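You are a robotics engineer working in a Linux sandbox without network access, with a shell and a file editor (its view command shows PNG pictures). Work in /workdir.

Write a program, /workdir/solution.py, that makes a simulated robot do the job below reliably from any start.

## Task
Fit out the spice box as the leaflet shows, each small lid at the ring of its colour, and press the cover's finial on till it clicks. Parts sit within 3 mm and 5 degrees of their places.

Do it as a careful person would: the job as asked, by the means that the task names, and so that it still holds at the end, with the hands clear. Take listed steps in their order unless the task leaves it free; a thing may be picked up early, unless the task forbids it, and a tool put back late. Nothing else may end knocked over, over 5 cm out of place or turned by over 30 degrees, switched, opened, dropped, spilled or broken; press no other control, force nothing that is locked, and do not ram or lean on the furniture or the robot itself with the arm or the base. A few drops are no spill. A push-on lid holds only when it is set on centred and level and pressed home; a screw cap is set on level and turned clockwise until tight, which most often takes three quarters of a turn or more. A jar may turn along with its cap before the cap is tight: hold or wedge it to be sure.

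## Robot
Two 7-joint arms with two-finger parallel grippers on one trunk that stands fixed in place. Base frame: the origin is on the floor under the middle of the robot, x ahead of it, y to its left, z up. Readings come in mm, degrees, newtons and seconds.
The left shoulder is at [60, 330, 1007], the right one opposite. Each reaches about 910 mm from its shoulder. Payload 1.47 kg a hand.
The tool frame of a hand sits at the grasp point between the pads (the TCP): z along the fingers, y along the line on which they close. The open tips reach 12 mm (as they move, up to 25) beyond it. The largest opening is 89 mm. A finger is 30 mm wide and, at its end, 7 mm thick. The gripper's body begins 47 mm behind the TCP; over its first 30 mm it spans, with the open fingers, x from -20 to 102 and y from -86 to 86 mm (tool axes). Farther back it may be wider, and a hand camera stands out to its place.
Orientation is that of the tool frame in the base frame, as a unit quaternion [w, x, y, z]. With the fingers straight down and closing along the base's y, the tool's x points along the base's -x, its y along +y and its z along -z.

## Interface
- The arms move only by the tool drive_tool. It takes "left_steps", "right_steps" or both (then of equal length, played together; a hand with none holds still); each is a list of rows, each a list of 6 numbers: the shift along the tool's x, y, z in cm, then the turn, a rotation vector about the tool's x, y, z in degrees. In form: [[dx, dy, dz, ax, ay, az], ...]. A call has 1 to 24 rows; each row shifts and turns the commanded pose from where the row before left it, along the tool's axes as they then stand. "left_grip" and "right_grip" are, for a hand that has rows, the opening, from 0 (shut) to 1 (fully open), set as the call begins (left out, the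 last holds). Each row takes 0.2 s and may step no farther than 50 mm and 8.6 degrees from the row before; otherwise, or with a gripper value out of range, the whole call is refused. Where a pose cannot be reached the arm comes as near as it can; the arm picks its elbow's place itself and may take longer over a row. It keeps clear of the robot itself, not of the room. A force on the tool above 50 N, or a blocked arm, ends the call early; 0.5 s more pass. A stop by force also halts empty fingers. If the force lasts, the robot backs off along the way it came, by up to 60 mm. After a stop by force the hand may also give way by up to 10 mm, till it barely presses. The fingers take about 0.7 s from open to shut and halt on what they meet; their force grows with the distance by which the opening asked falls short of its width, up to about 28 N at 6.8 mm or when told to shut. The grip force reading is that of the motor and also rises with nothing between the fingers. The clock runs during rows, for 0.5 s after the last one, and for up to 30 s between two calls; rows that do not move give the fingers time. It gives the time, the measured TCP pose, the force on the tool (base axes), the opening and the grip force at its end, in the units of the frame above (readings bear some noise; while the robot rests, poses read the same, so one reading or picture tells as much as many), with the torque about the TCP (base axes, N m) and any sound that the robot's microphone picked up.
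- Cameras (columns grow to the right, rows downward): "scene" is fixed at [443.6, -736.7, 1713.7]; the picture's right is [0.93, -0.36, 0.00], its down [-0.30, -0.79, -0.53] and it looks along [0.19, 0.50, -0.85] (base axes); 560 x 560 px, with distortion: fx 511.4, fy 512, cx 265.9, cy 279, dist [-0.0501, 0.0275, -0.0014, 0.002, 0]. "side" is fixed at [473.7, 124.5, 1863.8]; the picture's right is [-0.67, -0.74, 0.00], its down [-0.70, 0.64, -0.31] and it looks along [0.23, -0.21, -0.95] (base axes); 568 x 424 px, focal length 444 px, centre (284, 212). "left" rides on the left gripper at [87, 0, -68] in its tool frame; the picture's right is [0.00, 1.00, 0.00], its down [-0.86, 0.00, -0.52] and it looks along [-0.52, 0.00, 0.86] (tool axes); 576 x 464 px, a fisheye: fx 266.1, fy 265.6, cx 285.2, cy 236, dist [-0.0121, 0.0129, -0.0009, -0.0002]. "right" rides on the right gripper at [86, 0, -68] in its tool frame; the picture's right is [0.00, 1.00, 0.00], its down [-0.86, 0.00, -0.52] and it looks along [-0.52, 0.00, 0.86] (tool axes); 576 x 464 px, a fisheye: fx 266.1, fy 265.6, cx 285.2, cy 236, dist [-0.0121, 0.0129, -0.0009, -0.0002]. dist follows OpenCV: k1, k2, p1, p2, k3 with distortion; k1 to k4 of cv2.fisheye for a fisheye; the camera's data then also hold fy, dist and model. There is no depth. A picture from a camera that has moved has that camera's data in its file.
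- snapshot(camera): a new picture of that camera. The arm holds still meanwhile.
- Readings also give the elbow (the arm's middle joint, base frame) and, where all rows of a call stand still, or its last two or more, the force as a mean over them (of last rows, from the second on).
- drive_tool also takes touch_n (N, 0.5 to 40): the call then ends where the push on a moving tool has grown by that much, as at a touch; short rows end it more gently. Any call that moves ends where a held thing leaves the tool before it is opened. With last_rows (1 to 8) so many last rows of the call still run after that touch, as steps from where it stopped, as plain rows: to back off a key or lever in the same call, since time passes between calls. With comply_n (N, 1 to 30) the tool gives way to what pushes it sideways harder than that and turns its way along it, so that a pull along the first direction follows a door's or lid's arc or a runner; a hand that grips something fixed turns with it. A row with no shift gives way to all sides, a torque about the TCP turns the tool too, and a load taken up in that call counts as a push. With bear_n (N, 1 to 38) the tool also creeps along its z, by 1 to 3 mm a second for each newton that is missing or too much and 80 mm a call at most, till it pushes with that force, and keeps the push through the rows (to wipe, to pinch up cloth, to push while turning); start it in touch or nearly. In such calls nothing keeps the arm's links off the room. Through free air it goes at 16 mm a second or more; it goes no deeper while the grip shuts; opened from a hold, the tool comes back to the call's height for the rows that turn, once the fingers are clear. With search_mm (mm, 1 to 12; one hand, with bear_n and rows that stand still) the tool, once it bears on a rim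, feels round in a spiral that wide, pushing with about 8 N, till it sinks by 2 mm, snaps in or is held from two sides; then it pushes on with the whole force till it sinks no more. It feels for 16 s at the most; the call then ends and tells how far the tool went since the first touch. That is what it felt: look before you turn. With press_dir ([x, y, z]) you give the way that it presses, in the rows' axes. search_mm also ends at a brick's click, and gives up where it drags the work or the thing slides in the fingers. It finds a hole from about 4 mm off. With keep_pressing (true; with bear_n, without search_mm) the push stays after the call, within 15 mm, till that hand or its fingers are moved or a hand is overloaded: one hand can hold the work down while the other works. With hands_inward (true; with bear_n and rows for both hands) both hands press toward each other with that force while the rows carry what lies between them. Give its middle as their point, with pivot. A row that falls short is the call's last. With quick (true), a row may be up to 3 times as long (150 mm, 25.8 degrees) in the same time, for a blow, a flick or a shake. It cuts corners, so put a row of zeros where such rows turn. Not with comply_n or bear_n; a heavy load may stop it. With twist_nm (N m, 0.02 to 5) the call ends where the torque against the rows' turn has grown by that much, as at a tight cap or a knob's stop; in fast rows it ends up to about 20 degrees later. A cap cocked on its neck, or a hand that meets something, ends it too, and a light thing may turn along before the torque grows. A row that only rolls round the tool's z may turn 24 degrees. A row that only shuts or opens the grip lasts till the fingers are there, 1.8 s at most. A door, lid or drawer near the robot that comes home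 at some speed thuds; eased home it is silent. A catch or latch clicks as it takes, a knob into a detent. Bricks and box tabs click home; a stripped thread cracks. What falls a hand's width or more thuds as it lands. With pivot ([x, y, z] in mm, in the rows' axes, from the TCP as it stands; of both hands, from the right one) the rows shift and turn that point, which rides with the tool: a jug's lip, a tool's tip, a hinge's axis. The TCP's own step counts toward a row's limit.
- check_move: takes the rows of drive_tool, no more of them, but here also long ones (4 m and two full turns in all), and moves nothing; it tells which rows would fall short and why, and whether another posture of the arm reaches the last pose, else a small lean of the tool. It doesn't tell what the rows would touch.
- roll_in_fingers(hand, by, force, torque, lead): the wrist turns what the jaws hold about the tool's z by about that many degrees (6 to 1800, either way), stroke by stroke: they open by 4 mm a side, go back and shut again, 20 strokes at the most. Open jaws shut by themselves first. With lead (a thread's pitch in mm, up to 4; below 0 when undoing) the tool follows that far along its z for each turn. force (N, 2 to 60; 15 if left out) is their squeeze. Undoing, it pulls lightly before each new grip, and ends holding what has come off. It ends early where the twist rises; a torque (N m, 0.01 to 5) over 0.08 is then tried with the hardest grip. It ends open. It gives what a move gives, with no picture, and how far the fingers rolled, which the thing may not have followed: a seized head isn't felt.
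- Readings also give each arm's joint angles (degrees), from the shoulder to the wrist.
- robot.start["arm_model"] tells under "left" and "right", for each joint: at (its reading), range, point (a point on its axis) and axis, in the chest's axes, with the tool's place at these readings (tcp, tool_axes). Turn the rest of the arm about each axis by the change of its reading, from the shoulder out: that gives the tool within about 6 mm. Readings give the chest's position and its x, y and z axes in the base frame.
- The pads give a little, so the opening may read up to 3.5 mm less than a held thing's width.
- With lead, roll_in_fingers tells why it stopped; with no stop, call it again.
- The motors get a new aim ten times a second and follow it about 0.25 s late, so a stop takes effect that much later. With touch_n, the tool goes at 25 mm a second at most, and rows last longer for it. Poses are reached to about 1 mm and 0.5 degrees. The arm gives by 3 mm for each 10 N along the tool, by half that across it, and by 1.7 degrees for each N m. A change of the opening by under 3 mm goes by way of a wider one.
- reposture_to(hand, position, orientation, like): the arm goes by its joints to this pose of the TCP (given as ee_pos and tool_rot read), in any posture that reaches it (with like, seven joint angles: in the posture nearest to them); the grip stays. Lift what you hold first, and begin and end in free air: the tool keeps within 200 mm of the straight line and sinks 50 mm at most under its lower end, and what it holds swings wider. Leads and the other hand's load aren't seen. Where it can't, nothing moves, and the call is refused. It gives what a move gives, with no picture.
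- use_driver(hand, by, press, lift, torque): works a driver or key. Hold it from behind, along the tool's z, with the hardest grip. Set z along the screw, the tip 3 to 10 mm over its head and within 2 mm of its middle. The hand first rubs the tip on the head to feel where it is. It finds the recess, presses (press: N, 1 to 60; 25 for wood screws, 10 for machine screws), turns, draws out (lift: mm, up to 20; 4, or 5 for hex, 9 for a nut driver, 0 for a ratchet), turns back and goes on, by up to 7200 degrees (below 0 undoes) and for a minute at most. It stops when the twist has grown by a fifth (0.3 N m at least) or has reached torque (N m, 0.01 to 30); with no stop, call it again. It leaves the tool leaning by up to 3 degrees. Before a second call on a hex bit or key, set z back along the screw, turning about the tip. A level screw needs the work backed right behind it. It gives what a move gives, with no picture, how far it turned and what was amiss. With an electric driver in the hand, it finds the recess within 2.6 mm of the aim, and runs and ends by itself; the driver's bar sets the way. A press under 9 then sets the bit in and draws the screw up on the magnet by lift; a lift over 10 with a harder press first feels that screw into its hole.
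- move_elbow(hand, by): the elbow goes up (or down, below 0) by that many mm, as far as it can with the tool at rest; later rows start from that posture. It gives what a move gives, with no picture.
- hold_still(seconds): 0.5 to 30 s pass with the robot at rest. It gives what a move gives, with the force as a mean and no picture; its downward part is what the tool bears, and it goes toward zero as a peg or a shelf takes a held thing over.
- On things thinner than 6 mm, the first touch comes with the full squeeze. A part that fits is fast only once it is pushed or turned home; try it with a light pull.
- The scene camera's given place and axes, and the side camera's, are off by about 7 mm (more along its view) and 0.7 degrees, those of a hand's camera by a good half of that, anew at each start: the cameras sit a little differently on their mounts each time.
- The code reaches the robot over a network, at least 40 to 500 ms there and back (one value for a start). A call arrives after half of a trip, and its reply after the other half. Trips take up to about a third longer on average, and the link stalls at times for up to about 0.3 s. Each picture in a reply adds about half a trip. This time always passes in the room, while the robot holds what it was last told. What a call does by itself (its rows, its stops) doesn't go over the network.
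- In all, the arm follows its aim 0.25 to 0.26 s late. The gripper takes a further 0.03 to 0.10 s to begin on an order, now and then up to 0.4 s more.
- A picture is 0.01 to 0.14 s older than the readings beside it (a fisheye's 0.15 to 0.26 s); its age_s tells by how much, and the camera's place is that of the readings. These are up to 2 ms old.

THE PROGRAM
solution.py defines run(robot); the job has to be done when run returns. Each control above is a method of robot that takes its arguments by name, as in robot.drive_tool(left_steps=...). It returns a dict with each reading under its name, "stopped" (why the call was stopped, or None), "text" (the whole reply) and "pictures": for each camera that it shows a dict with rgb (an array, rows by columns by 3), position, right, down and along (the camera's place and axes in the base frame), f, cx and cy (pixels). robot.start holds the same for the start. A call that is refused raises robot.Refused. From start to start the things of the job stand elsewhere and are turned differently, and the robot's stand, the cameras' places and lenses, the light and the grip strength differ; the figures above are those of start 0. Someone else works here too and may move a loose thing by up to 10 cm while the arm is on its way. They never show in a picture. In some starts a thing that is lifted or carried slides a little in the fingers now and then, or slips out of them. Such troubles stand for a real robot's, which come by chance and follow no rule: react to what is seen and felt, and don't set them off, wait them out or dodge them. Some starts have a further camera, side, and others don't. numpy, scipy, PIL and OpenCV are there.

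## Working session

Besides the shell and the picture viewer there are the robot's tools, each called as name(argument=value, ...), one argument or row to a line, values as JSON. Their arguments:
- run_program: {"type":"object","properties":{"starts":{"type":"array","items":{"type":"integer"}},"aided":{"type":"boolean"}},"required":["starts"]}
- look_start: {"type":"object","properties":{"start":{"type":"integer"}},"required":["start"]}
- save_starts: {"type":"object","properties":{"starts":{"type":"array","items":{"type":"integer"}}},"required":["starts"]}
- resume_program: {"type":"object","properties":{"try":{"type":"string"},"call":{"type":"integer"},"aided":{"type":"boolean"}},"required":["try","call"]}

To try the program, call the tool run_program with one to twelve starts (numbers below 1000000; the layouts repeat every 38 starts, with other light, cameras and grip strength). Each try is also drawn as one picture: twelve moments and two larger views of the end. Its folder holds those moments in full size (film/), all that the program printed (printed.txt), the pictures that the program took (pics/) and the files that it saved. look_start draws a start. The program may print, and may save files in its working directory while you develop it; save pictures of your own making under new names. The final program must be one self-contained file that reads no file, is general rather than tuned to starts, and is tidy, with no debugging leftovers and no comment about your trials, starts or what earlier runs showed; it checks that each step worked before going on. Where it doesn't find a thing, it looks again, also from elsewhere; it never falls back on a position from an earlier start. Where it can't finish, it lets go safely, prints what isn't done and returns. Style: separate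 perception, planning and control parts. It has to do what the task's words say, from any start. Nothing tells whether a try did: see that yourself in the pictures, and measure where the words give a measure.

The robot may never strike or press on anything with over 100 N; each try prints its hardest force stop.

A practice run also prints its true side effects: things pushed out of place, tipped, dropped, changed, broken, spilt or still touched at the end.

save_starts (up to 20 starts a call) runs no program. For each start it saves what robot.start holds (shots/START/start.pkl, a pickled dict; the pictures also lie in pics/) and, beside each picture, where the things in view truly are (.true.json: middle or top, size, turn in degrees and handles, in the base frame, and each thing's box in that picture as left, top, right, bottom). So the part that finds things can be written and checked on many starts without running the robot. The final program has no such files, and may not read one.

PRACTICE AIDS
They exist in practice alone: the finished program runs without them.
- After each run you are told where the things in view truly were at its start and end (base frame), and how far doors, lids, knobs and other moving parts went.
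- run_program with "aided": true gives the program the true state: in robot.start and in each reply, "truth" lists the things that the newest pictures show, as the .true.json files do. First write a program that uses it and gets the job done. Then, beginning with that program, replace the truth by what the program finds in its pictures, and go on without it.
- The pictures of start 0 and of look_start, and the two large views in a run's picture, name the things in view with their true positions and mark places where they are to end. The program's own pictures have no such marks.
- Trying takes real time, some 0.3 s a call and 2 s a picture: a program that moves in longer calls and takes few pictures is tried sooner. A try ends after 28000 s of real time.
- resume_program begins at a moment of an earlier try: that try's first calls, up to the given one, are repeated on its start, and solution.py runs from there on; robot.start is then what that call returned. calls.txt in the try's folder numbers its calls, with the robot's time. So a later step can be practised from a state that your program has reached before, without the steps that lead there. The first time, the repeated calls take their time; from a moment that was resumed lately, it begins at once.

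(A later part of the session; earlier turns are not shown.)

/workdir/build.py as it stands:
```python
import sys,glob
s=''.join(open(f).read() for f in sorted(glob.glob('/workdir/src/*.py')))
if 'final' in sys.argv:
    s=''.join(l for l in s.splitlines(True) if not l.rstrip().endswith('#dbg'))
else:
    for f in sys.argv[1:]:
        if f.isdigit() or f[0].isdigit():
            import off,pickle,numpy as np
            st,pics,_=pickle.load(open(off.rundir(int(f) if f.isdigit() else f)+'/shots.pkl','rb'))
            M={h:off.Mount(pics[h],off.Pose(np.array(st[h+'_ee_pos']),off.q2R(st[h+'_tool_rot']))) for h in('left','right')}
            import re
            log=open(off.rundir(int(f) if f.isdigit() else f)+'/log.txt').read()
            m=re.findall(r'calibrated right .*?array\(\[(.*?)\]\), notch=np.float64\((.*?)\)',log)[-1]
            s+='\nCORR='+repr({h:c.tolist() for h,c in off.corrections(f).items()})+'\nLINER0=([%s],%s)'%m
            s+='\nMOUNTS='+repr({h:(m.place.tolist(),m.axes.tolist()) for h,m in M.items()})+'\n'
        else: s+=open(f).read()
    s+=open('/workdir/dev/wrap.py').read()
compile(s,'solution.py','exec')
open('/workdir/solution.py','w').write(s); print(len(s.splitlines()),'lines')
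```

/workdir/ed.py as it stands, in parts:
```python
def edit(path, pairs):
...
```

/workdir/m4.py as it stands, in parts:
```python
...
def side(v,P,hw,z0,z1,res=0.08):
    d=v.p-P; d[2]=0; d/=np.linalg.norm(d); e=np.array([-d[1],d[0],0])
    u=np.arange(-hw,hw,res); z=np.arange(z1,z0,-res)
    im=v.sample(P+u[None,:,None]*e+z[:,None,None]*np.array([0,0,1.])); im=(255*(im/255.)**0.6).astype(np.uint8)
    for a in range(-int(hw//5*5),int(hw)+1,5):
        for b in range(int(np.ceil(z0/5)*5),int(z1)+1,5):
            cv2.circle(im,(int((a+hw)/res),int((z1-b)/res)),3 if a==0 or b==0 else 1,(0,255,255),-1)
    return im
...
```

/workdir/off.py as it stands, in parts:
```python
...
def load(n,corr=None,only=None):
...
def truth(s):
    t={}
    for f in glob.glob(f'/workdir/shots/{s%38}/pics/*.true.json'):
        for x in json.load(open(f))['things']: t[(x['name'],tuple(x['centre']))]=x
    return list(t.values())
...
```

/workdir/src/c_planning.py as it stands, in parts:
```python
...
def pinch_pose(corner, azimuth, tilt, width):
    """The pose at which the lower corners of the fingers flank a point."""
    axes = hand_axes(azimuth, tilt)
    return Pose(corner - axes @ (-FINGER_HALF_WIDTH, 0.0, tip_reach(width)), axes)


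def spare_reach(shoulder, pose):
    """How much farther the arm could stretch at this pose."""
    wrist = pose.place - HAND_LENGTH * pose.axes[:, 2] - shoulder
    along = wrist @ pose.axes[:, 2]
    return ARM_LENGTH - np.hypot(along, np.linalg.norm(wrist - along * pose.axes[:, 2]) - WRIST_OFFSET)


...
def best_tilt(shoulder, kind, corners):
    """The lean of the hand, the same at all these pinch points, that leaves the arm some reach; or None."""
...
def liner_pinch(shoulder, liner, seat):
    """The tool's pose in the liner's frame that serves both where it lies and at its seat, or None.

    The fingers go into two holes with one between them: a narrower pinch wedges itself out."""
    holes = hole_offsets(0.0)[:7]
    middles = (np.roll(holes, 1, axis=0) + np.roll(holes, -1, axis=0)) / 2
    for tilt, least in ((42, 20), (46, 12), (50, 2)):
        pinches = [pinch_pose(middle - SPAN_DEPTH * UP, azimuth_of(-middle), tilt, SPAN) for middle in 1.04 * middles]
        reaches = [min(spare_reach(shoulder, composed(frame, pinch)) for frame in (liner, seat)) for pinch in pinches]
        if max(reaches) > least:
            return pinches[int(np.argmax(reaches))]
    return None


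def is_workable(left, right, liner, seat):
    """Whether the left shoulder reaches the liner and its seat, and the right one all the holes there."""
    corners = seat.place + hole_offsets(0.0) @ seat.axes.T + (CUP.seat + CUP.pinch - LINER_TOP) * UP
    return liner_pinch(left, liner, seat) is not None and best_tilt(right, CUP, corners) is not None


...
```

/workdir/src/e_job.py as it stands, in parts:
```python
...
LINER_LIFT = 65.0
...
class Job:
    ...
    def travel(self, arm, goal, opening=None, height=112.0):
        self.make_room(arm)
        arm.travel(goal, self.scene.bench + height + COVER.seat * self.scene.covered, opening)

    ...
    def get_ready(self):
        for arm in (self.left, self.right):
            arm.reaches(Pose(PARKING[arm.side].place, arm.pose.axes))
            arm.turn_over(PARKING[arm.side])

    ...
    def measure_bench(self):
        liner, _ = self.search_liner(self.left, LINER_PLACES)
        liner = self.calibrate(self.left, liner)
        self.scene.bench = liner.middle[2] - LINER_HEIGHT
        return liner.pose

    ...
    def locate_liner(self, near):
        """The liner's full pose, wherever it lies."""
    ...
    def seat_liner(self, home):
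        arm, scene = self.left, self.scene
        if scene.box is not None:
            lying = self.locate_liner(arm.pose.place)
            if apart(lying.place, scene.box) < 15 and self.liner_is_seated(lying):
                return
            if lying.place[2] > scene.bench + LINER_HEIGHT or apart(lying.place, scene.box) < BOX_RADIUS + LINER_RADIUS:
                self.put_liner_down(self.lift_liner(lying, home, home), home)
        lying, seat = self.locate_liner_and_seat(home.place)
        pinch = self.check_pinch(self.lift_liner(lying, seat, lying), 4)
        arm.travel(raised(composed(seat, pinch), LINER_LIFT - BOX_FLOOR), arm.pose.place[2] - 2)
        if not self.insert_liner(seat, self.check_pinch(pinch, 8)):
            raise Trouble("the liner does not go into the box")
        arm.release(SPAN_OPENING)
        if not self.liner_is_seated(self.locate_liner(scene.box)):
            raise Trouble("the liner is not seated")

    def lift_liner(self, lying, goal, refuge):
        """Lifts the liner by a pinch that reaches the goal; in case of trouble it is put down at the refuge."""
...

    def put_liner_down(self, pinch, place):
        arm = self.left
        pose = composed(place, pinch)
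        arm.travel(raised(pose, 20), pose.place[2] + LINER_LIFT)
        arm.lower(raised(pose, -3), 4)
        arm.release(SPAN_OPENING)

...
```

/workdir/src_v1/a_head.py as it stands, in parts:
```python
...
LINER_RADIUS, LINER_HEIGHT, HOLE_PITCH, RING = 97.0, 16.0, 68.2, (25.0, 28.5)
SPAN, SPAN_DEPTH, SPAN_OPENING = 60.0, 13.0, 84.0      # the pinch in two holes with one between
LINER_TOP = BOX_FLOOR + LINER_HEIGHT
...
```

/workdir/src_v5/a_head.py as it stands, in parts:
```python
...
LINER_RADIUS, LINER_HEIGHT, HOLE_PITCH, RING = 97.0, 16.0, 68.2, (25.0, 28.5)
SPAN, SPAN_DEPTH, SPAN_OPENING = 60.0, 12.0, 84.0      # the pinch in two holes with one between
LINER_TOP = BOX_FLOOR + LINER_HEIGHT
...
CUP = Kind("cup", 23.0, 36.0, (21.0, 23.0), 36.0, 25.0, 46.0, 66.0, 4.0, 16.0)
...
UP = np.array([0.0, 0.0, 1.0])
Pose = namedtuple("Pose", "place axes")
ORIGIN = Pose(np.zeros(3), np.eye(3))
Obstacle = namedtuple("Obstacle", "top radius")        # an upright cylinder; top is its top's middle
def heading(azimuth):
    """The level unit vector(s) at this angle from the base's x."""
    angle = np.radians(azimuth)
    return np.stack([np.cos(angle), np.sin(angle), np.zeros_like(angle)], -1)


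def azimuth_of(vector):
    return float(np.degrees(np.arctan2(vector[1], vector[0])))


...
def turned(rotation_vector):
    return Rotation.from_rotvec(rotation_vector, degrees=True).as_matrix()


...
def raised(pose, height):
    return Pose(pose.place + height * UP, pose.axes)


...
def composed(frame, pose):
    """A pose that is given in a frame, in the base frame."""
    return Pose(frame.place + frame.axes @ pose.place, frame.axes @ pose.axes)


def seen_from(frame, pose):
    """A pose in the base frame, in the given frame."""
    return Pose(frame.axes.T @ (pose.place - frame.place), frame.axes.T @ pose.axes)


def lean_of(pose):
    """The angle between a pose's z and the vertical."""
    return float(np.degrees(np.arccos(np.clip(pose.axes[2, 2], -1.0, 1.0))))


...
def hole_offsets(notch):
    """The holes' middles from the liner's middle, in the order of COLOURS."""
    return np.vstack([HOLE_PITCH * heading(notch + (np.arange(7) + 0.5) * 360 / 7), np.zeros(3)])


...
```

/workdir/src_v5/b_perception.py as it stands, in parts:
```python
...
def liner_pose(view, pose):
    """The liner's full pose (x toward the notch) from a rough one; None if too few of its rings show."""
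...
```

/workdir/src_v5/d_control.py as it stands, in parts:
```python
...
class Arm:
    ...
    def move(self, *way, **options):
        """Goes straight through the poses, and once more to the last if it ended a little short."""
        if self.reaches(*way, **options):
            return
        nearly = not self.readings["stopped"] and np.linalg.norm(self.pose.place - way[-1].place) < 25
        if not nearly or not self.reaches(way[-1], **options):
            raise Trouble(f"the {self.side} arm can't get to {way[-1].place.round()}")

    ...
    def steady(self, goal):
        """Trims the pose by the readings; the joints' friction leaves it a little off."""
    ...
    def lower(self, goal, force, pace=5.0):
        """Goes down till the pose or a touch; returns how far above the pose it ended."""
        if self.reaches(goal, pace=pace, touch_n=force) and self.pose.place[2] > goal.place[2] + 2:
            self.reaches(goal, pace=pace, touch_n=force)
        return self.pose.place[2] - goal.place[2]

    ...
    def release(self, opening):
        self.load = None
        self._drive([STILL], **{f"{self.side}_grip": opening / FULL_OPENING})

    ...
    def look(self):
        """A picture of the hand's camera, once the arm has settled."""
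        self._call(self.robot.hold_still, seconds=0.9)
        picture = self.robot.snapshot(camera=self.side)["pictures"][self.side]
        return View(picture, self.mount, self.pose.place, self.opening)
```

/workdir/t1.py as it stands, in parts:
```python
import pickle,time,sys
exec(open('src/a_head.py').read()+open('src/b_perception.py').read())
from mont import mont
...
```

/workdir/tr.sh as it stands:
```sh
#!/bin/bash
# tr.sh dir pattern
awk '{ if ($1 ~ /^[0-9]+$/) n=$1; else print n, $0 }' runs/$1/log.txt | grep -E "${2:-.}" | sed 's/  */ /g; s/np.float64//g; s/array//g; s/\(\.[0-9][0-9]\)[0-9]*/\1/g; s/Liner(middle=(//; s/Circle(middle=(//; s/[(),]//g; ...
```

```bash
cd /workdir && python3 - <<'E'
from ed import edit
edit('src/e_job.py',[
('''    def put_liner_down(self, pinch, place):
        arm = self.left
        pose = composed(place, pinch)
        arm.travel(raised(pose, 20), pose.place[2] + LINER_LIFT)''','''    def put_liner_down(self, pinch, place):
        """Takes the liner to a place on the bench, so high that even a drooping edge clears the box."""
        arm = self.left
        pose = composed(place, pinch)
        arm.travel(raised(pose, 20), pose.place[2] + 2 * LINER_LIFT)'''),
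])
E
cat > dev/droop.py <<'E'


def run(robot):
    job = Job(robot); arm = job.left
    job.get_ready(); home = job.measure_bench()
    holes = hole_offsets(0.0)[:7]
    middles = (np.roll(holes, 1, axis=0) + np.roll(holes, -1, axis=0)) / 2
    for tilt, factor, depth in [(t, f, d) for t in (42, 48) for f, d in ((1.04, 12), (1.10, 12), (0.98, 12), (1.04, 9), (1.11, 9), (0.98, 9), (1.04, 14), (1.04, 6.5), (1.18, 10))]:
        try:
            lying = job.locate_liner(home.place)
            pinches = [pinch_pose(m - depth * UP, azimuth_of(-m), tilt, SPAN) for m in factor * middles]
            pinch = max(pinches, key=lambda p: spare_reach(arm.shoulder, composed(lying, p)))
            pose = composed(lying, pinch)
            job.travel(arm, raised(pose, 22), SPAN_OPENING, 90)
            gap = arm.lower(pose, 4); arm.steady(raised(pose, gap))
            miss = lying.axes.T @ (arm.pose.place - pose.place)
            arm.pinch(SPAN); arm.load = arm.opening
            out = [round(float(miss @ heading(azimuth_of(pinch.axes[:, 2]))), 1), round(float(miss[2]), 1), arm.opening, arm.readings["left_grip_force"]]
            arm.move(raised(arm.pose, 50), pace=10)
            for k in range(3):
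                held = liner_pose(arm.look(), composed(arm.pose, seen_from(pinch, ORIGIN)))
                out.append((held and round(float(np.degrees(np.arcsin(held.axes[:, 2] @ heading(azimuth_of(arm.pose.axes[:, 2]))))), 1), arm.opening))
                if not held: break
                if k < 2: arm.move(Pose(arm.pose.place + (-30, 60, 0), arm.pose.axes), arm.pose, pace=25, rest=2)
            arm.lower(raised(composed(home, pinch), -2), 4); arm.release(SPAN_OPENING)
            print(tilt, factor, depth, out)
        except Trouble as t:
            print(tilt, factor, depth, t); arm.release(SPAN_OPENING)
E
python3 build.py dev/droop.py
```

```text
2063 lines
```

run_program(
  starts=[211,36,9,20],
  aided=true,
)

```text
start 211: the program ran to its end; ended at 599 s after 383 calls; force stops 0; side effects: none; picture: runs/039_start211/film.png
truly, at the start (base frame, mm): spice box middle [769.0, -150.0, 755.0], turned -93.0 degrees; wooden liner middle [849.0, 116.0, 748.0], turned -79.0 degrees; spice cup middle [592.0, 266.0, 758.0], turned -76.0 degrees; white cup lid middle [664.0, -377.0, 753.0], turned -103.0 degrees; spice cup middle [570.0, 182.0, 758.0], turned -107.0 degrees; red cup lid middle [571.0, -482.0, 753.0], turned -98.0 degrees; spice cup middle [593.0, 84.0, 758.0], turned -84.0 degrees; orange cup lid middle [667.0, -543.0, 753.0], turned -62.0 degrees; spice cup middle [574.0, 11.0, 758.0], turned -69.0 degrees; yellow cup lid middle [573.0, -312.0, 753.0], turned -78.0 degrees; spice cup middle [687.0, 279.0, 758.0], turned -85.0 degrees; green cup lid middle [672.0, -451.0, 753.0], turned -81.0 degrees; spice cup middle [646.0, 183.0, 758.0], turned -98.0 degrees; blue cup lid middle [585.0, -587.0, 753.0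], turned -76.0 degrees; spice cup middle [691.0, 69.0, 758.0], turned -72.0 degrees; purple cup lid middle [587.0, -387.0, 753.0], turned -84.0 degrees
truly, at the end (base frame, mm): spice box middle [769.0, -150.0, 755.0], turned -93.0 degrees; wooden liner middle [847.0, 114.0, 748.0], turned -79.0 degrees; spice cup middle [592.0, 266.0, 758.0], turned -76.0 degrees; white cup lid middle [664.0, -377.0, 753.0], turned -103.0 degrees; spice cup middle [570.0, 182.0, 758.0], turned -107.0 degrees; red cup lid middle [571.0, -482.0, 753.0], turned -98.0 degrees; spice cup middle [593.0, 84.0, 758.0], turned -84.0 degrees; orange cup lid middle [667.0, -543.0, 753.0], turned -62.0 degrees; spice cup middle [574.0, 11.0, 758.0], turned -69.0 degrees; yellow cup lid middle [573.0, -312.0, 753.0], turned -78.0 degrees; spice cup middle [687.0, 279.0, 758.0], turned -85.0 degrees; green cup lid middle [672.0, -451.0, 753.0], turned -81.0 degrees; spice cup middle [646.0, 183.0, 758.0], turned -98.0 degrees; blue cup lid middle [585.0, -587.0, 753.0], turned -76.0 degrees; spice cup middle [691.0, 69.0, 758.0], turned -72.0 degrees; purple cup lid middle [587.0, -387.0, 753.0], turned -84.0 degrees
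42 1.04 12 [-0.0, 0.3, 59.6, 22.7, (-0.2, 59.6), (-0.2, 59.6), (-0.1, 59.6)]
42 1.1 12 [0.3, 0.5, 59.3, 22.8, (-0.2, 59.3), (-0.1, 59.3), (-0.1, 59.3)]
42 0.98 12 the liner is not where it was
42 1.04 9 [-0.5, -0.6, 59.9, 23.0, (None, 59.4)]
42 1.11 9 [0.2, 1.8, 59.1, 22.7, (None, 59.1)]
42 0.98 9 [0.1, -0.5, 59.2, 23.1, (-0.5, 59.2), (-0.4, 59.2), (-0.4, 59.2)]
42 1.04 14 [0.2, -0.3, 59.3, 22.8, (-0.2, 59.3), (-0.2, 59.3), (-0.2, 59.3)]
42 1.04 6.5 [0.4, 1.5, 59.2, 22.4, (None, 59.2)]
42 1.18 10 [-0.0, 0.6, 59.7, 22.8, (None, 59.3)]
48 1.04 12 [-0.2, -0.6, 59.2, 22.6, (-0.2, 59.2), (-0.4, 59.2), (-0.4, 59.2)]
48 1.1 12 [-0.1, 0.9, 59.1, 23.1, (0.1, 59.1), (0.7, 59.1), (1.5, 59.1)]
48 0.98 12 [0.9, 0.0, 59.4, 23.3, (-0.3, 59.4), (-0.2, 59.4), (-0.1, 59.4)]
48 1.04 9 [0.0, 0.2, 60.1, 22.4, (None, 59.3)]
48 1.11 9 [0.1, 0.1, 59.2, 23.0, (6.9, 59.2), (None, 59.2)]
48 0.98 9 [0.5, -1.3, 59.7, 22.5, (0.6, 59.7), (0.6, 59.7), (0.7, 59.7)]
48 1.04 14 [0.4, -0.3, 59.0, 22.4, (-0.4, 59.0), (-0.4, 59.0), (-0.4, 59.0)]
48 1.04 6.5 [0.4, -0.1, 59.3, 22.8, (8.8, 59.3), (2.5, 59.3), (-17.3, 59.3)]
48 1.18 10 [0.0, -1.3, 59.2, 22.7, (None, 59.2)]
real 716 cpu 62 clock 598.5 calls 383

start 36: the program ran to its end; ended at 629 s after 404 calls; force stops 0; side effects: none; picture: runs/039_start36/film.png
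truly, at the start (base frame, mm): spice box middle [770.0, -150.0, 755.0], turned -90.0 degrees; wooden liner middle [863.0, 154.0, 748.0], turned -65.0 degrees; spice cup middle [592.0, 262.0, 758.0], turned -89.0 degrees; white cup lid middle [658.0, -389.0, 753.0], turned -86.0 degrees; spice cup middle [593.0, 172.0, 758.0], turned -85.0 degrees; red cup lid middle [577.0, -465.0, 753.0], turned -105.0 degrees; spice cup middle [593.0, 80.0, 758.0], turned -89.0 degrees; orange cup lid middle [664.0, -590.0, 753.0], turned -81.0 degrees; spice cup middle [601.0, -76.0, 758.0], turned -91.0 degrees; yellow cup lid middle [578.0, -297.0, 753.0], turned -85.0 degrees; spice cup middle [671.0, 270.0, 758.0], turned -77.0 degrees; green cup lid middle [657.0, -508.0, 753.0], turned -83.0 degrees; spice cup middle [658.0, 146.0, 758.0], turned -93.0 degrees; blue cup lid middle [565.0, -582.0, 753.0], turned -98.0 degrees; spice cup middle [596.0, 14.0, 758.0], turned -78.0 degrees; purple cup lid middle [591.0, -366.0, 753.0], turned -88.0 degrees
truly, at the end (base frame, mm): spice box middle [770.0, -150.0, 755.0], turned -90.0 degrees; wooden liner middle [861.0, 156.0, 748.0], turned -66.0 degrees; spice cup middle [592.0, 262.0, 758.0], turned -89.0 degrees; white cup lid middle [658.0, -389.0, 753.0], turned -86.0 degrees; spice cup middle [593.0, 172.0, 758.0], turned -85.0 degrees; red cup lid middle [577.0, -465.0, 753.0], turned -105.0 degrees; spice cup middle [593.0, 80.0, 758.0], turned -89.0 degrees; orange cup lid middle [664.0, -590.0, 753.0], turned -81.0 degrees; spice cup middle [601.0, -76.0, 758.0], turned -91.0 degrees; yellow cup lid middle [578.0, -297.0, 753.0], turned -85.0 degrees; spice cup middle [671.0, 270.0, 758.0], turned -77.0 degrees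; green cup lid middle [657.0, -508.0, 753.0], turned -83.0 degrees; spice cup middle [658.0, 146.0, 758.0], turned -93.0 degrees; blue cup lid middle [565.0, -582.0, 753.0], turned -98.0 degrees; spice cup middle [596.0, 14.0, 758.0], turned -78.0 degrees; purple cup lid middle [591.0, -366.0, 753.0], turned -88.0 degrees
42 1.04 12 [-0.2, 0.4, 60.9, 20.3, (-0.4, 60.2), (-0.4, 60.2), (-0.4, 60.2)]
42 1.1 12 [0.3, 1.4, 60.1, 20.1, (0.1, 60.1), (-0.1, 60.1), (-0.0, 60.1)]
42 0.98 12 [-0.2, -2.3, 61.5, 20.1, (0.0, 61.1), (0.1, 61.1), (0.2, 61.1)]
42 1.04 9 [0.3, 1.1, 60.1, 20.9, (1.1, 60.1), (1.2, 60.1), (1.4, 60.1)]
42 1.11 9 [0.3, -0.3, 60.2, 20.4, (-0.3, 60.0), (-0.1, 60.0), (0.0, 60.0)]
42 0.98 9 [0.1, -1.0, 60.8, 21.1, (2.9, 60.4), (3.0, 60.4), (3.1, 60.4)]
42 1.04 14 [0.1, -2.1, 61.5, 21.1, (0.1, 61.1), (-0.0, 61.1), (0.1, 61.1)]
42 1.04 6.5 [-0.1, 1.1, 59.6, 20.8, (8.1, 59.4), (9.7, 59.4), (9.2, 59.4)]
42 1.18 10 [-0.1, 0.6, 59.5, 20.5, (None, 59.0)]
48 1.04 12 [0.0, -1.4, 60.5, 20.1, (-0.1, 60.5), (-0.5, 60.5), (-0.4, 60.5)]
48 1.1 12 [0.1, -0.6, 60.3, 20.3, (0.8, 60.3), (0.9, 60.3), (1.1, 60.3)]
48 0.98 12 [0.6, 2.3, 60.3, 20.8, (-0.7, 60.3), (-0.6, 60.3), (-0.6, 60.3)]
48 1.04 9 [-0.5, 0.6, 59.6, 20.6, (None, 59.1)]
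48 1.11 9 [0.7, 0.4, 59.9, 20.7, (None, 59.5)]
48 0.98 9 [0.3, -0.5, 60.5, 21.0, (-0.5, 60.5), (-0.4, 60.5), (-0.4, 60.5)]
48 1.04 14 [-0.2, 0.9, 60.7, 20.4, (-0.3, 60.2), (-0.3, 60.2), (-0.3, 60.2)]
48 1.04 6.5 [-0.8, 2.5, 59.2, 20.7, (None, 59.2)]
48 1.18 10 [0.2, -0.5, 59.8, 20.9, (None, 59.3)]
real 754 cpu 67 clock 628.6 calls 404

start 9: the program ran to its end; ended at 597 s after 380 calls; force stops 0; side effects: none; picture: runs/039_start9/film.png
truly, at the start (base frame, mm): spice box middle [777.0, -148.0, 755.0], turned -89.0 degrees; wooden liner middle [848.0, 121.0, 748.0], turned -60.0 degrees; spice cup middle [658.0, 326.0, 758.0], turned -82.0 degrees; white cup lid middle [662.0, -374.0, 753.0], turned -101.0 degrees; spice cup middle [564.0, 187.0, 758.0], turned -96.0 degrees; red cup lid middle [573.0, -479.0, 753.0], turned -93.0 degrees; spice cup middle [578.0, 115.0, 758.0], turned -113.0 degrees; orange cup lid middle [660.0, -556.0, 753.0], turned -88.0 degrees; spice cup middle [590.0, -12.0, 758.0], turned -103.0 degrees; yellow cup lid middle [593.0, -237.0, 753.0], turned -93.0 degrees; spice cup middle [655.0, 239.0, 758.0], turned -89.0 degrees; green cup lid middle [665.0, -456.0, 753.0], turned -77.0 degrees; spice cup middle [654.0, 160.0, 758.0], turned -80.0 degrees; blue cup lid middle [584.0, -556.0, 753.0], turned -94.0 degrees; spice cup middle [654.0, 64.0, 758.0], turned -84.0 degrees; purple cup lid middle [582.0, -366.0, 753.0], turned -99.0 degrees
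truly, at the end (base frame, mm): spice box middle [777.0, -148.0, 755.0], turned -89.0 degrees; wooden liner middle [843.0, 125.0, 748.0], turned -61.0 degrees; spice cup middle [658.0, 326.0, 758.0], turned -82.0 degrees; white cup lid middle [662.0, -374.0, 753.0], turned -101.0 degrees; spice cup middle [564.0, 187.0, 758.0], turned -96.0 degrees; red cup lid middle [573.0, -479.0, 753.0], turned -93.0 degrees; spice cup middle [578.0, 115.0, 758.0], turned -113.0 degrees; orange cup lid middle [660.0, -556.0, 753.0], turned -88.0 degrees; spice cup middle [590.0, -12.0, 758.0], turned -103.0 degrees; yellow cup lid middle [593.0, -237.0, 753.0], turned -93.0 degrees; spice cup middle [655.0, 239.0, 758.0], turned -89.0 degrees; green cup lid middle [665.0, -456.0, 753.0], turned -77.0 degrees; spice cup middle [654.0, 160.0, 758.0], turned -80.0 degrees; blue cup lid middle [584.0, -556.0, 753.0], turned -94.0 degrees; spice cup middle [654.0, 64.0, 758.0], turned -84.0 degrees; purple cup lid middle [582.0, -366.0, 753.0], turned -99.0 degrees
42 1.04 12 [0.2, 1.0, 60.9, 21.2, (-0.1, 60.5), (-0.0, 60.5), (-0.0, 60.5)]
42 1.1 12 [0.7, 0.1, 60.4, 21.8, (-0.2, 60.4), (-0.1, 60.4), (-0.1, 60.4)]
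42 0.98 12 [-0.1, -0.3, 61.3, 21.8, (0.4, 61.3), (0.5, 61.3), (0.6, 61.3)]
42 1.04 9 [-0.1, -1.0, 60.2, 21.2, (-0.2, 60.2), (-0.2, 60.2), (-0.1, 60.2)]
42 1.11 9 [-0.4, 0.1, 60.0, 21.3, (None, 59.2)]
42 0.98 9 [-0.4, 1.5, 59.8, 21.9, (3.4, 59.8), (3.3, 59.3), (3.5, 59.3)]
42 1.04 14 [0.2, -0.3, 61.8, 21.6, (0.5, 61.1), (0.8, 61.1), (1.0, 61.1)]
42 1.04 6.5 [-0.3, 0.5, 59.6, 21.4, (None, 59.0)]
42 1.18 10 [-0.3, 1.1, 59.9, 21.2, (None, 59.5)]
48 1.04 12 a part has slipped out of the fingers
48 1.1 12 [-0.4, 0.5, 60.3, 21.9, (None, 59.5)]
48 0.98 12 [-0.3, -2.3, 61.0, 21.8, (0.5, 61.0), (0.6, 61.0), (0.7, 61.0)]
48 1.04 9 [-0.5, -1.8, 60.4, 21.6, (5.8, 59.5), (None, 59.3)]
48 1.11 9 [0.3, -1.0, 60.0, 22.3, (None, 59.1)]
48 0.98 9 [0.1, 0.0, 60.3, 21.5, (0.2, 60.1), (0.1, 60.1), (0.1, 60.1)]
48 1.04 14 a part has slipped out of the fingers
48 1.04 6.5 a part has slipped out of the fingers
48 1.18 10 [0.8, 0.0, 59.4, 21.4, (None, 59.1)]
real 699 cpu 61 clock 596.6 calls 380

start 20: the program ran to its end; ended at 544 s after 348 calls; force stops 0; side effects: none; picture: runs/039_start20/film.png
truly, at the start (base frame, mm): spice box middle [819.0, -137.0, 755.0], turned -83.0 degrees; wooden liner middle [819.0, 149.0, 748.0], turned -52.0 degrees; spice cup middle [584.0, 240.0, 758.0], turned -83.0 degrees; white cup lid middle [664.0, -364.0, 753.0], turned -92.0 degrees; spice cup middle [570.0, 157.0, 758.0], turned -85.0 degrees; red cup lid middle [579.0, -481.0, 753.0], turned -78.0 degrees; spice cup middle [595.0, 79.0, 758.0], turned -76.0 degrees; orange cup lid middle [684.0, -578.0, 753.0], turned -117.0 degrees; spice cup middle [596.0, 11.0, 758.0], turned -95.0 degrees; yellow cup lid middle [643.0, -198.0, 753.0], turned -76.0 degrees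; spice cup middle [657.0, 255.0, 758.0], turned -100.0 degrees; green cup lid middle [653.0, -457.0, 753.0], turned -83.0 degrees; spice cup middle [649.0, 165.0, 758.0], turned -86.0 degrees; blue cup lid middle [589.0, -578.0, 753.0], turned -87.0 degrees; spice cup middle [662.0, 78.0, 758.0], turned -90.0 degrees; purple cup lid middle [599.0, -306.0, 753.0], turned -89.0 degrees
truly, at the end (base frame, mm): spice box middle [819.0, -137.0, 755.0], turned -83.0 degrees; wooden liner middle [815.0, 148.0, 748.0], turned -54.0 degrees; spice cup middle [584.0, 240.0, 758.0], turned -83.0 degrees; white cup lid middle [664.0, -364.0, 753.0], turned -92.0 degrees; spice cup middle [570.0, 157.0, 758.0], turned -85.0 degrees; red cup lid middle [579.0, -481.0, 753.0], turned -78.0 degrees; spice cup middle [595.0, 79.0, 758.0], turned -76.0 degrees; orange cup lid middle [684.0, -578.0, 753.0], turned -117.0 degrees; spice cup middle [596.0, 11.0, 758.0], turned -95.0 degrees; yellow cup lid middle [643.0, -198.0, 753.0], turned -76.0 degrees; spice cup middle [657.0, 255.0, 758.0], turned -100.0 degrees; green cup lid middle [653.0, -457.0, 753.0], turned -83.0 degrees; spice cup middle [649.0, 165.0, 758.0], turned -86.0 degrees; blue cup lid middle [589.0, -578.0, 753.0], turned -87.0 degrees; spice cup middle [662.0, 78.0, 758.0], turned -90.0 degrees; purple cup lid middle [599.0, -306.0, 753.0], turned -89.0 degrees
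42 1.04 12 [0.1, 1.5, 60.2, 21.4, (0.2, 60.2), (0.4, 60.0), (0.5, 60.0)]
42 1.1 12 [0.3, -0.7, 60.2, 21.3, (None, 59.3)]
42 0.98 12 [-0.2, 1.2, 60.4, 21.4, (0.6, 60.4), (0.8, 60.4), (0.9, 60.4)]
42 1.04 9 [0.4, 1.7, 59.5, 21.4, (None, 59.2)]
42 1.11 9 [0.2, 0.4, 59.8, 21.0, (None, 59.3)]
42 0.98 9 [0.2, 0.4, 59.7, 21.5, (5.1, 59.2), (5.0, 59.2), (5.1, 59.2)]
42 1.04 14 [-0.1, -1.0, 61.3, 21.5, (0.8, 60.8), (0.8, 60.8), (0.9, 60.8)]
42 1.04 6.5 [0.3, 0.6, 59.7, 21.6, (None, 59.1)]
42 1.18 10 [-0.3, -0.6, 59.6, 21.9, (None, 59.3)]
48 1.04 12 [0.1, 0.2, 60.5, 21.4, (None, 59.0)]
48 1.1 12 [0.1, 0.4, 60.1, 21.7, (None, 59.1)]
48 0.98 12 [0.3, -0.7, 60.8, 21.7, (0.5, 60.8), (0.7, 60.8), (0.8, 60.8)]
48 1.04 9 [0.1, 0.5, 60.2, 21.6, (None, 59.2)]
48 1.11 9 [-0.4, -0.2, 59.6, 21.9, (None, 59.0)]
48 0.98 9 [0.0, -0.0, 60.1, 21.3, (0.8, 59.5), (1.1, 59.5), (1.2, 59.5)]
48 1.04 14 [-0.3, 0.3, 60.4, 21.1, (-0.3, 59.9), (-0.2, 59.9), (-0.1, 59.9)]
48 1.04 6.5 [0.1, -0.7, 60.2, 21.4, (None, 59.2)]
48 1.18 10 [-0.0, -1.2, 59.4, 22.1, (None, 59.3)]
real 651 cpu 56 clock 543.6 calls 348
```

```bash
cd /workdir && grep -n "2 \* LINER_LIFT\|def draw_box" src/e_job.py && python3 - <<'E'
from ed import edit
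edit('src/a_head.py',[('60.0, 12.0, 84.0','60.0, 13.0, 84.0')])
edit('src/c_planning.py',[('for middle in 1.04 * middles]','for middle in middles]')])
edit('dev/droop.py',[('[(t, f, d) for t in (42, 48) for f, d in ((1.04, 12), (1.10, 12), (0.98, 12), (1.04, 9), (1.11, 9), (0.98, 9), (1.04, 14), (1.04, 6.5), (1.18, 10))]','[(t, f, d) for t in (42, 46, 50) for f, d in ((1.0, 13), (0.96, 13), (1.0, 13), (1.03, 13))]')])
E
python3 build.py dev/droop.py
```

```text
433:    def draw_box(self, spot):
511:        arm.travel(raised(pose, 20), pose.place[2] + 2 * LINER_LIFT)
2063 lines
```

run_program(
  starts=[211,36,20],
  aided=true,
)

```text
start 211: the program ran to its end; ended at 474 s after 301 calls; force stops 0; side effects: none; picture: runs/040_start211/film.png
truly, at the start (base frame, mm): spice box middle [769.0, -150.0, 755.0], turned -93.0 degrees; wooden liner middle [849.0, 116.0, 748.0], turned -79.0 degrees; spice cup middle [592.0, 266.0, 758.0], turned -76.0 degrees; white cup lid middle [664.0, -377.0, 753.0], turned -103.0 degrees; spice cup middle [570.0, 182.0, 758.0], turned -107.0 degrees; red cup lid middle [571.0, -482.0, 753.0], turned -98.0 degrees; spice cup middle [593.0, 84.0, 758.0], turned -84.0 degrees; orange cup lid middle [667.0, -543.0, 753.0], turned -62.0 degrees; spice cup middle [574.0, 11.0, 758.0], turned -69.0 degrees; yellow cup lid middle [573.0, -312.0, 753.0], turned -78.0 degrees; spice cup middle [687.0, 279.0, 758.0], turned -85.0 degrees; green cup lid middle [672.0, -451.0, 753.0], turned -81.0 degrees; spice cup middle [646.0, 183.0, 758.0], turned -98.0 degrees; blue cup lid middle [585.0, -587.0, 753.0], turned -76.0 degrees; spice cup middle [691.0, 69.0, 758.0], turned -72.0 degrees; purple cup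 lid middle [587.0, -387.0, 753.0], turned -84.0 degrees
truly, at the end (base frame, mm): spice box middle [769.0, -150.0, 755.0], turned -93.0 degrees; wooden liner middle [849.0, 114.0, 748.0], turned -79.0 degrees; spice cup middle [592.0, 266.0, 758.0], turned -76.0 degrees; white cup lid middle [664.0, -377.0, 753.0], turned -103.0 degrees; spice cup middle [570.0, 182.0, 758.0], turned -107.0 degrees; red cup lid middle [571.0, -482.0, 753.0], turned -98.0 degrees; spice cup middle [593.0, 84.0, 758.0], turned -84.0 degrees; orange cup lid middle [667.0, -543.0, 753.0], turned -62.0 degrees; spice cup middle [574.0, 11.0, 758.0], turned -69.0 degrees; yellow cup lid middle [573.0, -312.0, 753.0], turned -78.0 degrees; spice cup middle [687.0, 279.0, 758.0], turned -85.0 degrees; green cup lid middle [672.0, -451.0, 753.0], turned -81.0 degrees; spice cup middle [646.0, 183.0, 758.0], turned -98.0 degrees; blue cup lid middle [585.0, -587.0, 753.0], turned -76.0 degrees; spice cup middle [691.0, 69.0, 758.0], turned -72.0 degrees; purple cup lid middle [587.0, -387.0, 753.0], turned -84.0 degrees
42 1.0 13 [-0.3, -1.0, 61.4, 22.8, (3.9, 61.0), (3.9, 61.0), (4.0, 61.0)]
42 0.96 13 [0.0, 0.6, 60.7, 22.6, (1.2, 60.7), (1.3, 60.7), (1.4, 60.7)]
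42 1.0 13 [0.3, -0.2, 61.9, 22.1, (3.7, 60.9), (3.9, 60.9), (3.8, 60.9)]
42 1.03 13 [0.2, 0.1, 61.5, 23.0, (1.8, 61.5), (1.8, 61.5), (1.8, 61.5)]
46 1.0 13 [0.2, 1.1, 60.4, 23.1, (-0.3, 60.4), (-0.2, 60.4), (-0.1, 60.4)]
46 0.96 13 [0.3, -1.1, 61.4, 22.6, (0.4, 61.4), (0.7, 61.4), (1.0, 61.4)]
46 1.0 13 [0.1, 1.4, 60.5, 23.3, (0.1, 60.5), (0.3, 60.5), (0.4, 60.5)]
46 1.03 13 [0.4, -2.0, 59.2, 22.6, (-0.2, 59.2), (-0.1, 59.2), (-0.1, 59.2)]
50 1.0 13 [0.0, -0.6, 60.7, 22.7, (0.1, 60.7), (-0.0, 60.7), (0.1, 60.7)]
50 0.96 13 [-0.4, -0.6, 60.7, 22.9, (0.3, 60.7), (0.3, 60.7), (0.4, 60.7)]
50 1.0 13 [-0.4, -2.3, 61.1, 23.0, (-0.0, 60.3), (0.0, 60.3), (0.1, 60.3)]
50 1.03 13 [0.4, -0.7, 59.4, 22.5, (-0.2, 59.4), (-0.5, 59.4), (-0.4, 59.4)]
real 592 cpu 54 clock 473.9 calls 301

start 36: the program ran to its end; ended at 472 s after 294 calls; force stops 0; side effects: none; picture: runs/040_start36/film.png
truly, at the start (base frame, mm): spice box middle [770.0, -150.0, 755.0], turned -90.0 degrees; wooden liner middle [863.0, 154.0, 748.0], turned -65.0 degrees; spice cup middle [592.0, 262.0, 758.0], turned -89.0 degrees; white cup lid middle [658.0, -389.0, 753.0], turned -86.0 degrees; spice cup middle [593.0, 172.0, 758.0], turned -85.0 degrees; red cup lid middle [577.0, -465.0, 753.0], turned -105.0 degrees; spice cup middle [593.0, 80.0, 758.0], turned -89.0 degrees; orange cup lid middle [664.0, -590.0, 753.0], turned -81.0 degrees; spice cup middle [601.0, -76.0, 758.0], turned -91.0 degrees; yellow cup lid middle [578.0, -297.0, 753.0], turned -85.0 degrees; spice cup middle [671.0, 270.0, 758.0], turned -77.0 degrees; green cup lid middle [657.0, -508.0, 753.0], turned -83.0 degrees; spice cup middle [658.0, 146.0, 758.0], turned -93.0 degrees; blue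 cup lid middle [565.0, -582.0, 753.0], turned -98.0 degrees; spice cup middle [596.0, 14.0, 758.0], turned -78.0 degrees; purple cup lid middle [591.0, -366.0, 753.0], turned -88.0 degrees
truly, at the end (base frame, mm): spice box middle [770.0, -150.0, 755.0], turned -90.0 degrees; wooden liner middle [863.0, 152.0, 748.0], turned -66.0 degrees; spice cup middle [592.0, 262.0, 758.0], turned -89.0 degrees; white cup lid middle [658.0, -389.0, 753.0], turned -86.0 degrees; spice cup middle [593.0, 172.0, 758.0], turned -85.0 degrees; red cup lid middle [577.0, -465.0, 753.0], turned -105.0 degrees; spice cup middle [593.0, 80.0, 758.0], turned -89.0 degrees; orange cup lid middle [664.0, -590.0, 753.0], turned -81.0 degrees; spice cup middle [601.0, -76.0, 758.0], turned -91.0 degrees; yellow cup lid middle [578.0, -297.0, 753.0], turned -85.0 degrees; spice cup middle [671.0, 270.0, 758.0], turned -77.0 degrees; green cup lid middle [657.0, -508.0, 753.0], turned -83.0 degrees; spice cup middle [658.0, 146.0, 758.0], turned -93.0 degrees; blue cup lid middle [565.0, -582.0, 753.0], turned -98.0 degrees; spice cup middle [596.0, 14.0, 758.0], turned -78.0 degrees; purple cup lid middle [591.0, -366.0, 753.0], turned -88.0 degrees
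42 1.0 13 [-0.1, 0.9, 61.1, 20.8, (-0.0, 61.1), (-0.4, 61.1), (-0.3, 61.1)]
42 0.96 13 [-0.6, 0.4, 61.0, 20.3, (0.3, 61.0), (0.5, 61.0), (0.5, 61.0)]
42 1.0 13 [-0.2, -0.2, 61.6, 21.2, (-0.0, 61.1), (0.1, 61.1), (0.3, 61.1)]
42 1.03 13 [0.3, -0.4, 61.6, 20.7, (-0.0, 61.2), (0.0, 61.2), (0.1, 61.2)]
46 1.0 13 [0.2, -1.2, 61.6, 20.5, (0.1, 61.6), (0.1, 61.2), (0.2, 61.2)]
46 0.96 13 [-0.2, -1.0, 61.7, 20.7, (-0.0, 61.7), (0.0, 61.7), (0.1, 61.7)]
46 1.0 13 [0.3, -0.1, 61.2, 20.9, (-0.2, 61.2), (-0.1, 61.2), (-0.1, 61.2)]
46 1.03 13 [0.2, 0.2, 60.9, 20.4, (-0.2, 60.9), (-0.1, 60.9), (-0.1, 60.9)]
50 1.0 13 [-0.2, 0.9, 60.9, 20.1, (0.1, 60.4), (0.1, 60.4), (0.2, 60.4)]
50 0.96 13 [-0.2, 0.9, 60.7, 20.2, (0.0, 60.7), (0.1, 60.7), (0.2, 60.7)]
50 1.0 13 [-0.0, -1.4, 60.5, 19.9, (-0.3, 60.5), (-0.3, 60.5), (-0.2, 60.5)]
50 1.03 13 [-0.2, -1.2, 60.5, 20.3, (0.3, 60.5), (0.5, 60.5), (0.5, 60.5)]
real 590 cpu 55 clock 472.4 calls 294

start 20: the program ran to its end; ended at 455 s after 288 calls; force stops 0; side effects: none; picture: runs/040_start20/film.png
truly, at the start (base frame, mm): spice box middle [819.0, -137.0, 755.0], turned -83.0 degrees; wooden liner middle [819.0, 149.0, 748.0], turned -52.0 degrees; spice cup middle [584.0, 240.0, 758.0], turned -83.0 degrees; white cup lid middle [664.0, -364.0, 753.0], turned -92.0 degrees; spice cup middle [570.0, 157.0, 758.0], turned -85.0 degrees; red cup lid middle [579.0, -481.0, 753.0], turned -78.0 degrees; spice cup middle [595.0, 79.0, 758.0], turned -76.0 degrees; orange cup lid middle [684.0, -578.0, 753.0], turned -117.0 degrees; spice cup middle [596.0, 11.0, 758.0], turned -95.0 degrees; yellow cup lid middle [643.0, -198.0, 753.0], turned -76.0 degrees; spice cup middle [657.0, 255.0, 758.0], turned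 -100.0 degrees; green cup lid middle [653.0, -457.0, 753.0], turned -83.0 degrees; spice cup middle [649.0, 165.0, 758.0], turned -86.0 degrees; blue cup lid middle [589.0, -578.0, 753.0], turned -87.0 degrees; spice cup middle [662.0, 78.0, 758.0], turned -90.0 degrees; purple cup lid middle [599.0, -306.0, 753.0], turned -89.0 degrees
truly, at the end (base frame, mm): spice box middle [819.0, -137.0, 755.0], turned -83.0 degrees; wooden liner middle [815.0, 149.0, 748.0], turned -54.0 degrees; spice cup middle [584.0, 240.0, 758.0], turned -83.0 degrees; white cup lid middle [664.0, -364.0, 753.0], turned -92.0 degrees; spice cup middle [570.0, 157.0, 758.0], turned -85.0 degrees; red cup lid middle [579.0, -481.0, 753.0], turned -78.0 degrees; spice cup middle [595.0, 79.0, 758.0], turned -76.0 degrees; orange cup lid middle [684.0, -578.0, 753.0], turned -117.0 degrees; spice cup middle [596.0, 11.0, 758.0], turned -95.0 degrees; yellow cup lid middle [643.0, -198.0, 753.0], turned -76.0 degrees; spice cup middle [657.0, 255.0, 758.0], turned -100.0 degrees; green cup lid middle [653.0, -457.0, 753.0], turned -83.0 degrees; spice cup middle [649.0, 165.0, 758.0], turned -86.0 degrees; blue cup lid middle [589.0, -578.0, 753.0], turned -87.0 degrees; spice cup middle [662.0, 78.0, 758.0], turned -90.0 degrees; purple cup lid middle [599.0, -306.0, 753.0], turned -89.0 degrees
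42 1.0 13 [-0.4, 0.1, 61.4, 21.2, (2.4, 60.9), (2.4, 60.9), (2.5, 60.9)]
42 0.96 13 [0.3, -1.4, 60.9, 21.8, (0.8, 60.9), (1.0, 60.9), (1.1, 60.9)]
42 1.0 13 [-0.3, -2.4, 61.7, 21.6, (3.4, 60.8), (3.5, 60.8), (3.6, 60.8)]
42 1.03 13 [0.2, 1.3, 60.4, 21.9, (0.4, 60.4), (0.5, 60.4), (0.6, 60.4)]
46 1.0 13 [-0.2, 1.5, 60.4, 21.7, (0.1, 60.4), (0.3, 60.4), (0.4, 60.4)]
46 0.96 13 [0.0, -0.8, 61.6, 21.7, (2.1, 61.1), (2.1, 61.1), (2.2, 61.1)]
46 1.0 13 [0.2, 1.2, 60.4, 21.4, (-0.0, 60.4), (0.1, 60.4), (0.1, 60.4)]
46 1.03 13 [-0.3, 0.9, 60.5, 20.8, (-0.0, 60.5), (0.1, 60.5), (0.1, 60.5)]
50 1.0 13 [0.1, 1.6, 60.5, 22.0, (4.3, 59.0), (None, 59.0)]
50 0.96 13 [-0.3, 1.1, 60.2, 21.7, (-0.2, 60.2), (-0.0, 60.2), (0.1, 60.2)]
50 1.0 13 [-0.5, 0.0, 60.4, 21.8, (1.7, 59.7), (2.0, 59.7), (2.5, 59.7)]
50 1.03 13 [0.7, 0.0, 60.3, 21.4, (1.3, 59.9), (1.4, 59.9), (1.5, 59.9)]
real 573 cpu 53 clock 455.0 calls 288
```

```bash
cd /workdir && python3 - <<'E'
from ed import edit
edit('src/a_head.py',[('60.0, 13.0, 84.0','60.0, 12.5, 84.0')])
edit('src/c_planning.py',[('for middle in middles]','for middle in 0.97 * middles]'),
('''    The fingers go into two holes with one between them: a narrower pinch wedges itself out."""''',
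'''    The fingers go into two holes with one between them: a narrower pinch wedges itself out.
    They sit a little toward the liner's middle, so that their tips bear the overhanging side."""''')])
edit('src/e_job.py',[('self.lift_liner(lying, seat, lying), 4)','self.lift_liner(lying, seat, lying), 5)')])
E
cat > t30.py <<'E'
from off import *
SL=np.array([60,330,1007.]);SR=np.array([60,-330,1007.])
for s in range(38):
    T=truth(s)
    b=[t for t in T if t['name']=='spice box'][0];l=[t for t in T if 'liner' in t['name']][0]
    ob=[Obstacle(np.array(t['centre']),24.) for t in T if 'cup' in t['name']]
    L=Pose(np.array([*l['centre'][:2],756.]),turned((l['yaw']+90)*UP)); S=Pose(np.array([*b['centre'][:2],760.]),turned((b['yaw']+90)*UP))
    p=liner_pinch(SL,L,S)
    corners = S.place + hole_offsets(0.0) @ S.axes.T + 9 * UP
    print((s,is_workable(SL,SR,L,S),p and (round(180-lean_of(p)),round(spare_reach(SL,composed(S,p)))),best_tilt(SR,CUP,corners)),end=' ')
E
python3 t30.py; python3 - <<'E'
import pickle
print({tuple(round(v) for v in pickle.load(open(f'/workdir/shots/{s}/start.pkl','rb'))['chest position']) for s in range(38)})
E
python3 build.py final; awk 'length>120' solution.py; python3 -m pyflakes solution.py 2>/dev/null; grep -n "trace\|dbg" solution.py; diff final_b.py solution.py
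```

```text
(0, True, (42, 41), 38) (1, True, (42, 41), 38) (2, True, (42, 34), 38) (3, True, (42, 41), 38) (4, True, (42, 20), 38) (5, True, (42, 38), 38) (6, True, (42, 41), 38) (7, True, (42, 41), 38) (8, True, (42, 41), 38) (9, True, (42, 37), 38) (10, True, (42, 57), 38) (11, True, (42, 41), 38) (12, True, (42, 41), 38) (13, True, (46, 18), 38) (14, True, (42, 41), 38) (15, True, (42, 52), 38) (16, True, (42, 41), 38) (17, True, (42, 41), 38) (18, True, (42, 73), 38) (19, True, (42, 41), 38) (20, True, (46, 19), 42) (21, True, (42, 39), 38) (22, True, (42, 40), 38) (23, True, (42, 41), 38) (24, True, (50, 17), 42) (25, True, (50, 17), 42) (26, True, (42, 41), 38) (27, True, (42, 54), 38) (28, True, (50, 9), 42) (29, True, (42, 41), 38) (30, True, (46, 27), 38) (31, True, (42, 62), 38) (32, True, (46, 18), 42) (33, True, (42, 41), 38) (34, True, (42, 64), 38) (35, True, (50, 17), 42) (36, True, (42, 41), 38) (37, True, (42, 30), 38) {(0, 0, 1007)}
1947 lines
34c34
< SPAN, SPAN_DEPTH, SPAN_OPENING = 60.0, 12.0, 84.0      # the pinch in two holes with one between
---
> SPAN, SPAN_DEPTH, SPAN_OPENING = 60.0, 12.5, 84.0      # the pinch in two holes with one between
918c918,919
<     The fingers go into two holes with one between them: a narrower pinch wedges itself out."""
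---
>     The fingers go into two holes with one between them: a narrower pinch wedges itself out.
>     They sit a little toward the liner's middle, so that their tips bear the overhanging side."""
922c923
<         pinches = [pinch_pose(middle - SPAN_DEPTH * UP, azimuth_of(-middle), tilt, SPAN) for middle in 1.04 * middles]
---
>         pinches = [pinch_pose(middle - SPAN_DEPTH * UP, azimuth_of(-middle), tilt, SPAN) for middle in 0.97 * middles]
928a930,946
> def is_workable(left, right, liner, seat):
>     """Whether the left shoulder reaches the liner and its seat, and the right one all the holes there."""
>     corners = seat.place + hole_offsets(0.0) @ seat.axes.T + (CUP.seat + CUP.pinch - LINER_TOP) * UP
>     return liner_pinch(left, liner, seat) is not None and best_tilt(right, CUP, corners) is not None
> 
> 
> def hook_poses(shoulder, rim, goal):
>     """From where to where shut fingers behind the box's wall draw the middle of its rim to the goal."""
>     way = unit(goal - rim)
>     ends = (rim + (BOX_RIM[0] - 25) * way, goal + (BOX_RIM[0] - 3) * way)
>     for tilt in (15, 22, 30, 38):
>         poses = [withdrawn(pinch_pose(end, azimuth_of(rim - shoulder), tilt, 0.0), -18) for end in ends]
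>         if all(spare_reach(shoulder, pose) > 15 for pose in poses):
>             return poses
>     return None
> 
> 
1045a1064,1074
> def nearer_seat(left, right, liner, seat, obstacles):
>     """The nearest place with a free way to it where the seat is workable with reach to spare, or None."""
>     obstacles = obstacles + [Obstacle(liner.place, LINER_RADIUS)]
> 
>     def usable(spot):
>         short = Pose(spot + 15 * unit(seat.place - spot), seat.axes)
>         return is_workable(left, right, liner, short) and height_over(seat.place, spot, BOX_RADIUS - 20, obstacles) < 0
> 
>     return free_spot(seat.place, BOX_RADIUS - 20, obstacles, usable)
> 
> 
1345c1374
<     def look_round(self, place, height):
---
>     def look_round(self, place, height, arm=None):
1347c1376
<         arm = self.left if place[1] > 60 else self.right
---
>         arm = arm or (self.left if place[1] > 60 else self.right)
1694a1724,1745
>     def locate_liner_and_seat(self, near):
>         """The liner's pose where it lies and in the box; a box that is out of reach is drawn nearer first."""
>         scene, shoulders = self.scene, (self.left.shoulder, self.right.shoulder)
>         for _ in range(3):
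>             scene.box, key = self.search_box()
>             lying, seat = self.locate_liner(near), Pose(self.level(scene.box, LINER_TOP), turned(key * UP))
>             if is_workable(*shoulders, lying, seat):
>                 return lying, seat
>             scene.parts = find_parts(self.look_round(scene.box - (110, 0, 0), 110, self.left), scene.bench, scene.box)
>             self.draw_box(nearer_seat(*shoulders, lying, seat, scene.obstacles()[:-1]))
>         raise Trouble("the box stays out of reach")
> 
>     def draw_box(self, spot):
>         arm = self.right
>         poses = None if spot is None else hook_poses(arm.shoulder, self.scene.box, self.level(spot, BOX_HEIGHT))
>         if poses is None:
>             raise Trouble("the liner or the box is out of reach")
>         self.travel(arm, raised(poses[0], 30), 0.0)
>         if arm.lower(poses[0], 4) > 3.5 or not arm.reaches(poses[1], pace=5, touch_n=20):
>             raise Trouble("the box can't be drawn nearer")
>         arm.move(raised(arm.pose, 30), pace=10)
> 
1707,1710c1758,1759
<         scene.box, key = self.search_box()
<         seat = Pose(self.level(scene.box, LINER_TOP), turned(key * UP))
<         lying = self.locate_liner(home.place)
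<         pinch = self.check_pinch(self.lift_liner(lying, seat, lying), 4)
---
>         lying, seat = self.locate_liner_and_seat(home.place)
>         pinch = self.check_pinch(self.lift_liner(lying, seat, lying), 5)
1758a1808
>         """Takes the liner to a place on the bench, so high that even a drooping edge clears the box."""
1761c1811
<         arm.travel(raised(pose, 20), pose.place[2] + LINER_LIFT)
---
>         arm.travel(raised(pose, 20), pose.place[2] + 2 * LINER_LIFT)
```

```bash
cd /workdir && cp solution.py final_c.py && ./tr.sh 039_start211 'liner' 110 | sed -n 12,30p
```

```text
67 liner_pose 8 0.08 [847.81 114.87 804.59] 0.15
70 liner_pose 8 0.07 [847.42 114.28 802.17] 0.14
75 liner [849.43 117.61 765.05] notch=10.5 score=0.79
75 liner_pose 8 0.07 [850.57 117.46 756.24] 0.39
88 liner [897.43 99.61 765.05] notch=10.5 score=0.80
88 liner_pose 8 0.1 [901.36 98.37 756.23] 0.49
91 liner_pose 8 0.03 [900.58 98.39 756.62] 0.16
106 liner [848.43 114.61 765.05] notch=7.5 score=0.78
106 liner_pose 8 0.07 [850.03 113.96 756.27] 0.59
109 liner_pose 8 0.05 [849.7 114.08 756.4] 0.61
121 liner [849.43 117.61 765.05] notch=10.5 score=0.79
121 liner_pose 8 0.06 [850.86 116.82 756.26] 0.46
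124 liner_pose 8 0.04 [850.28 116.67 756.51] 0.18
132 liner_pose 8 0.08 [849.18 115.67 806.36] 0.52
135 liner_pose 8 0.08 [849.79 116.78 807.52] 0.45
138 liner_pose 8 0.07 [849.9 115.98 806.] 0.39
143 liner [848.43 116.61 765.05] notch=10.5 score=0.79
143 liner_pose 8 0.09 [849.46 116.06 756.07] 0.88
146 liner_pose 8 0.03 [848.86 115.97 756.72] 0.16
```

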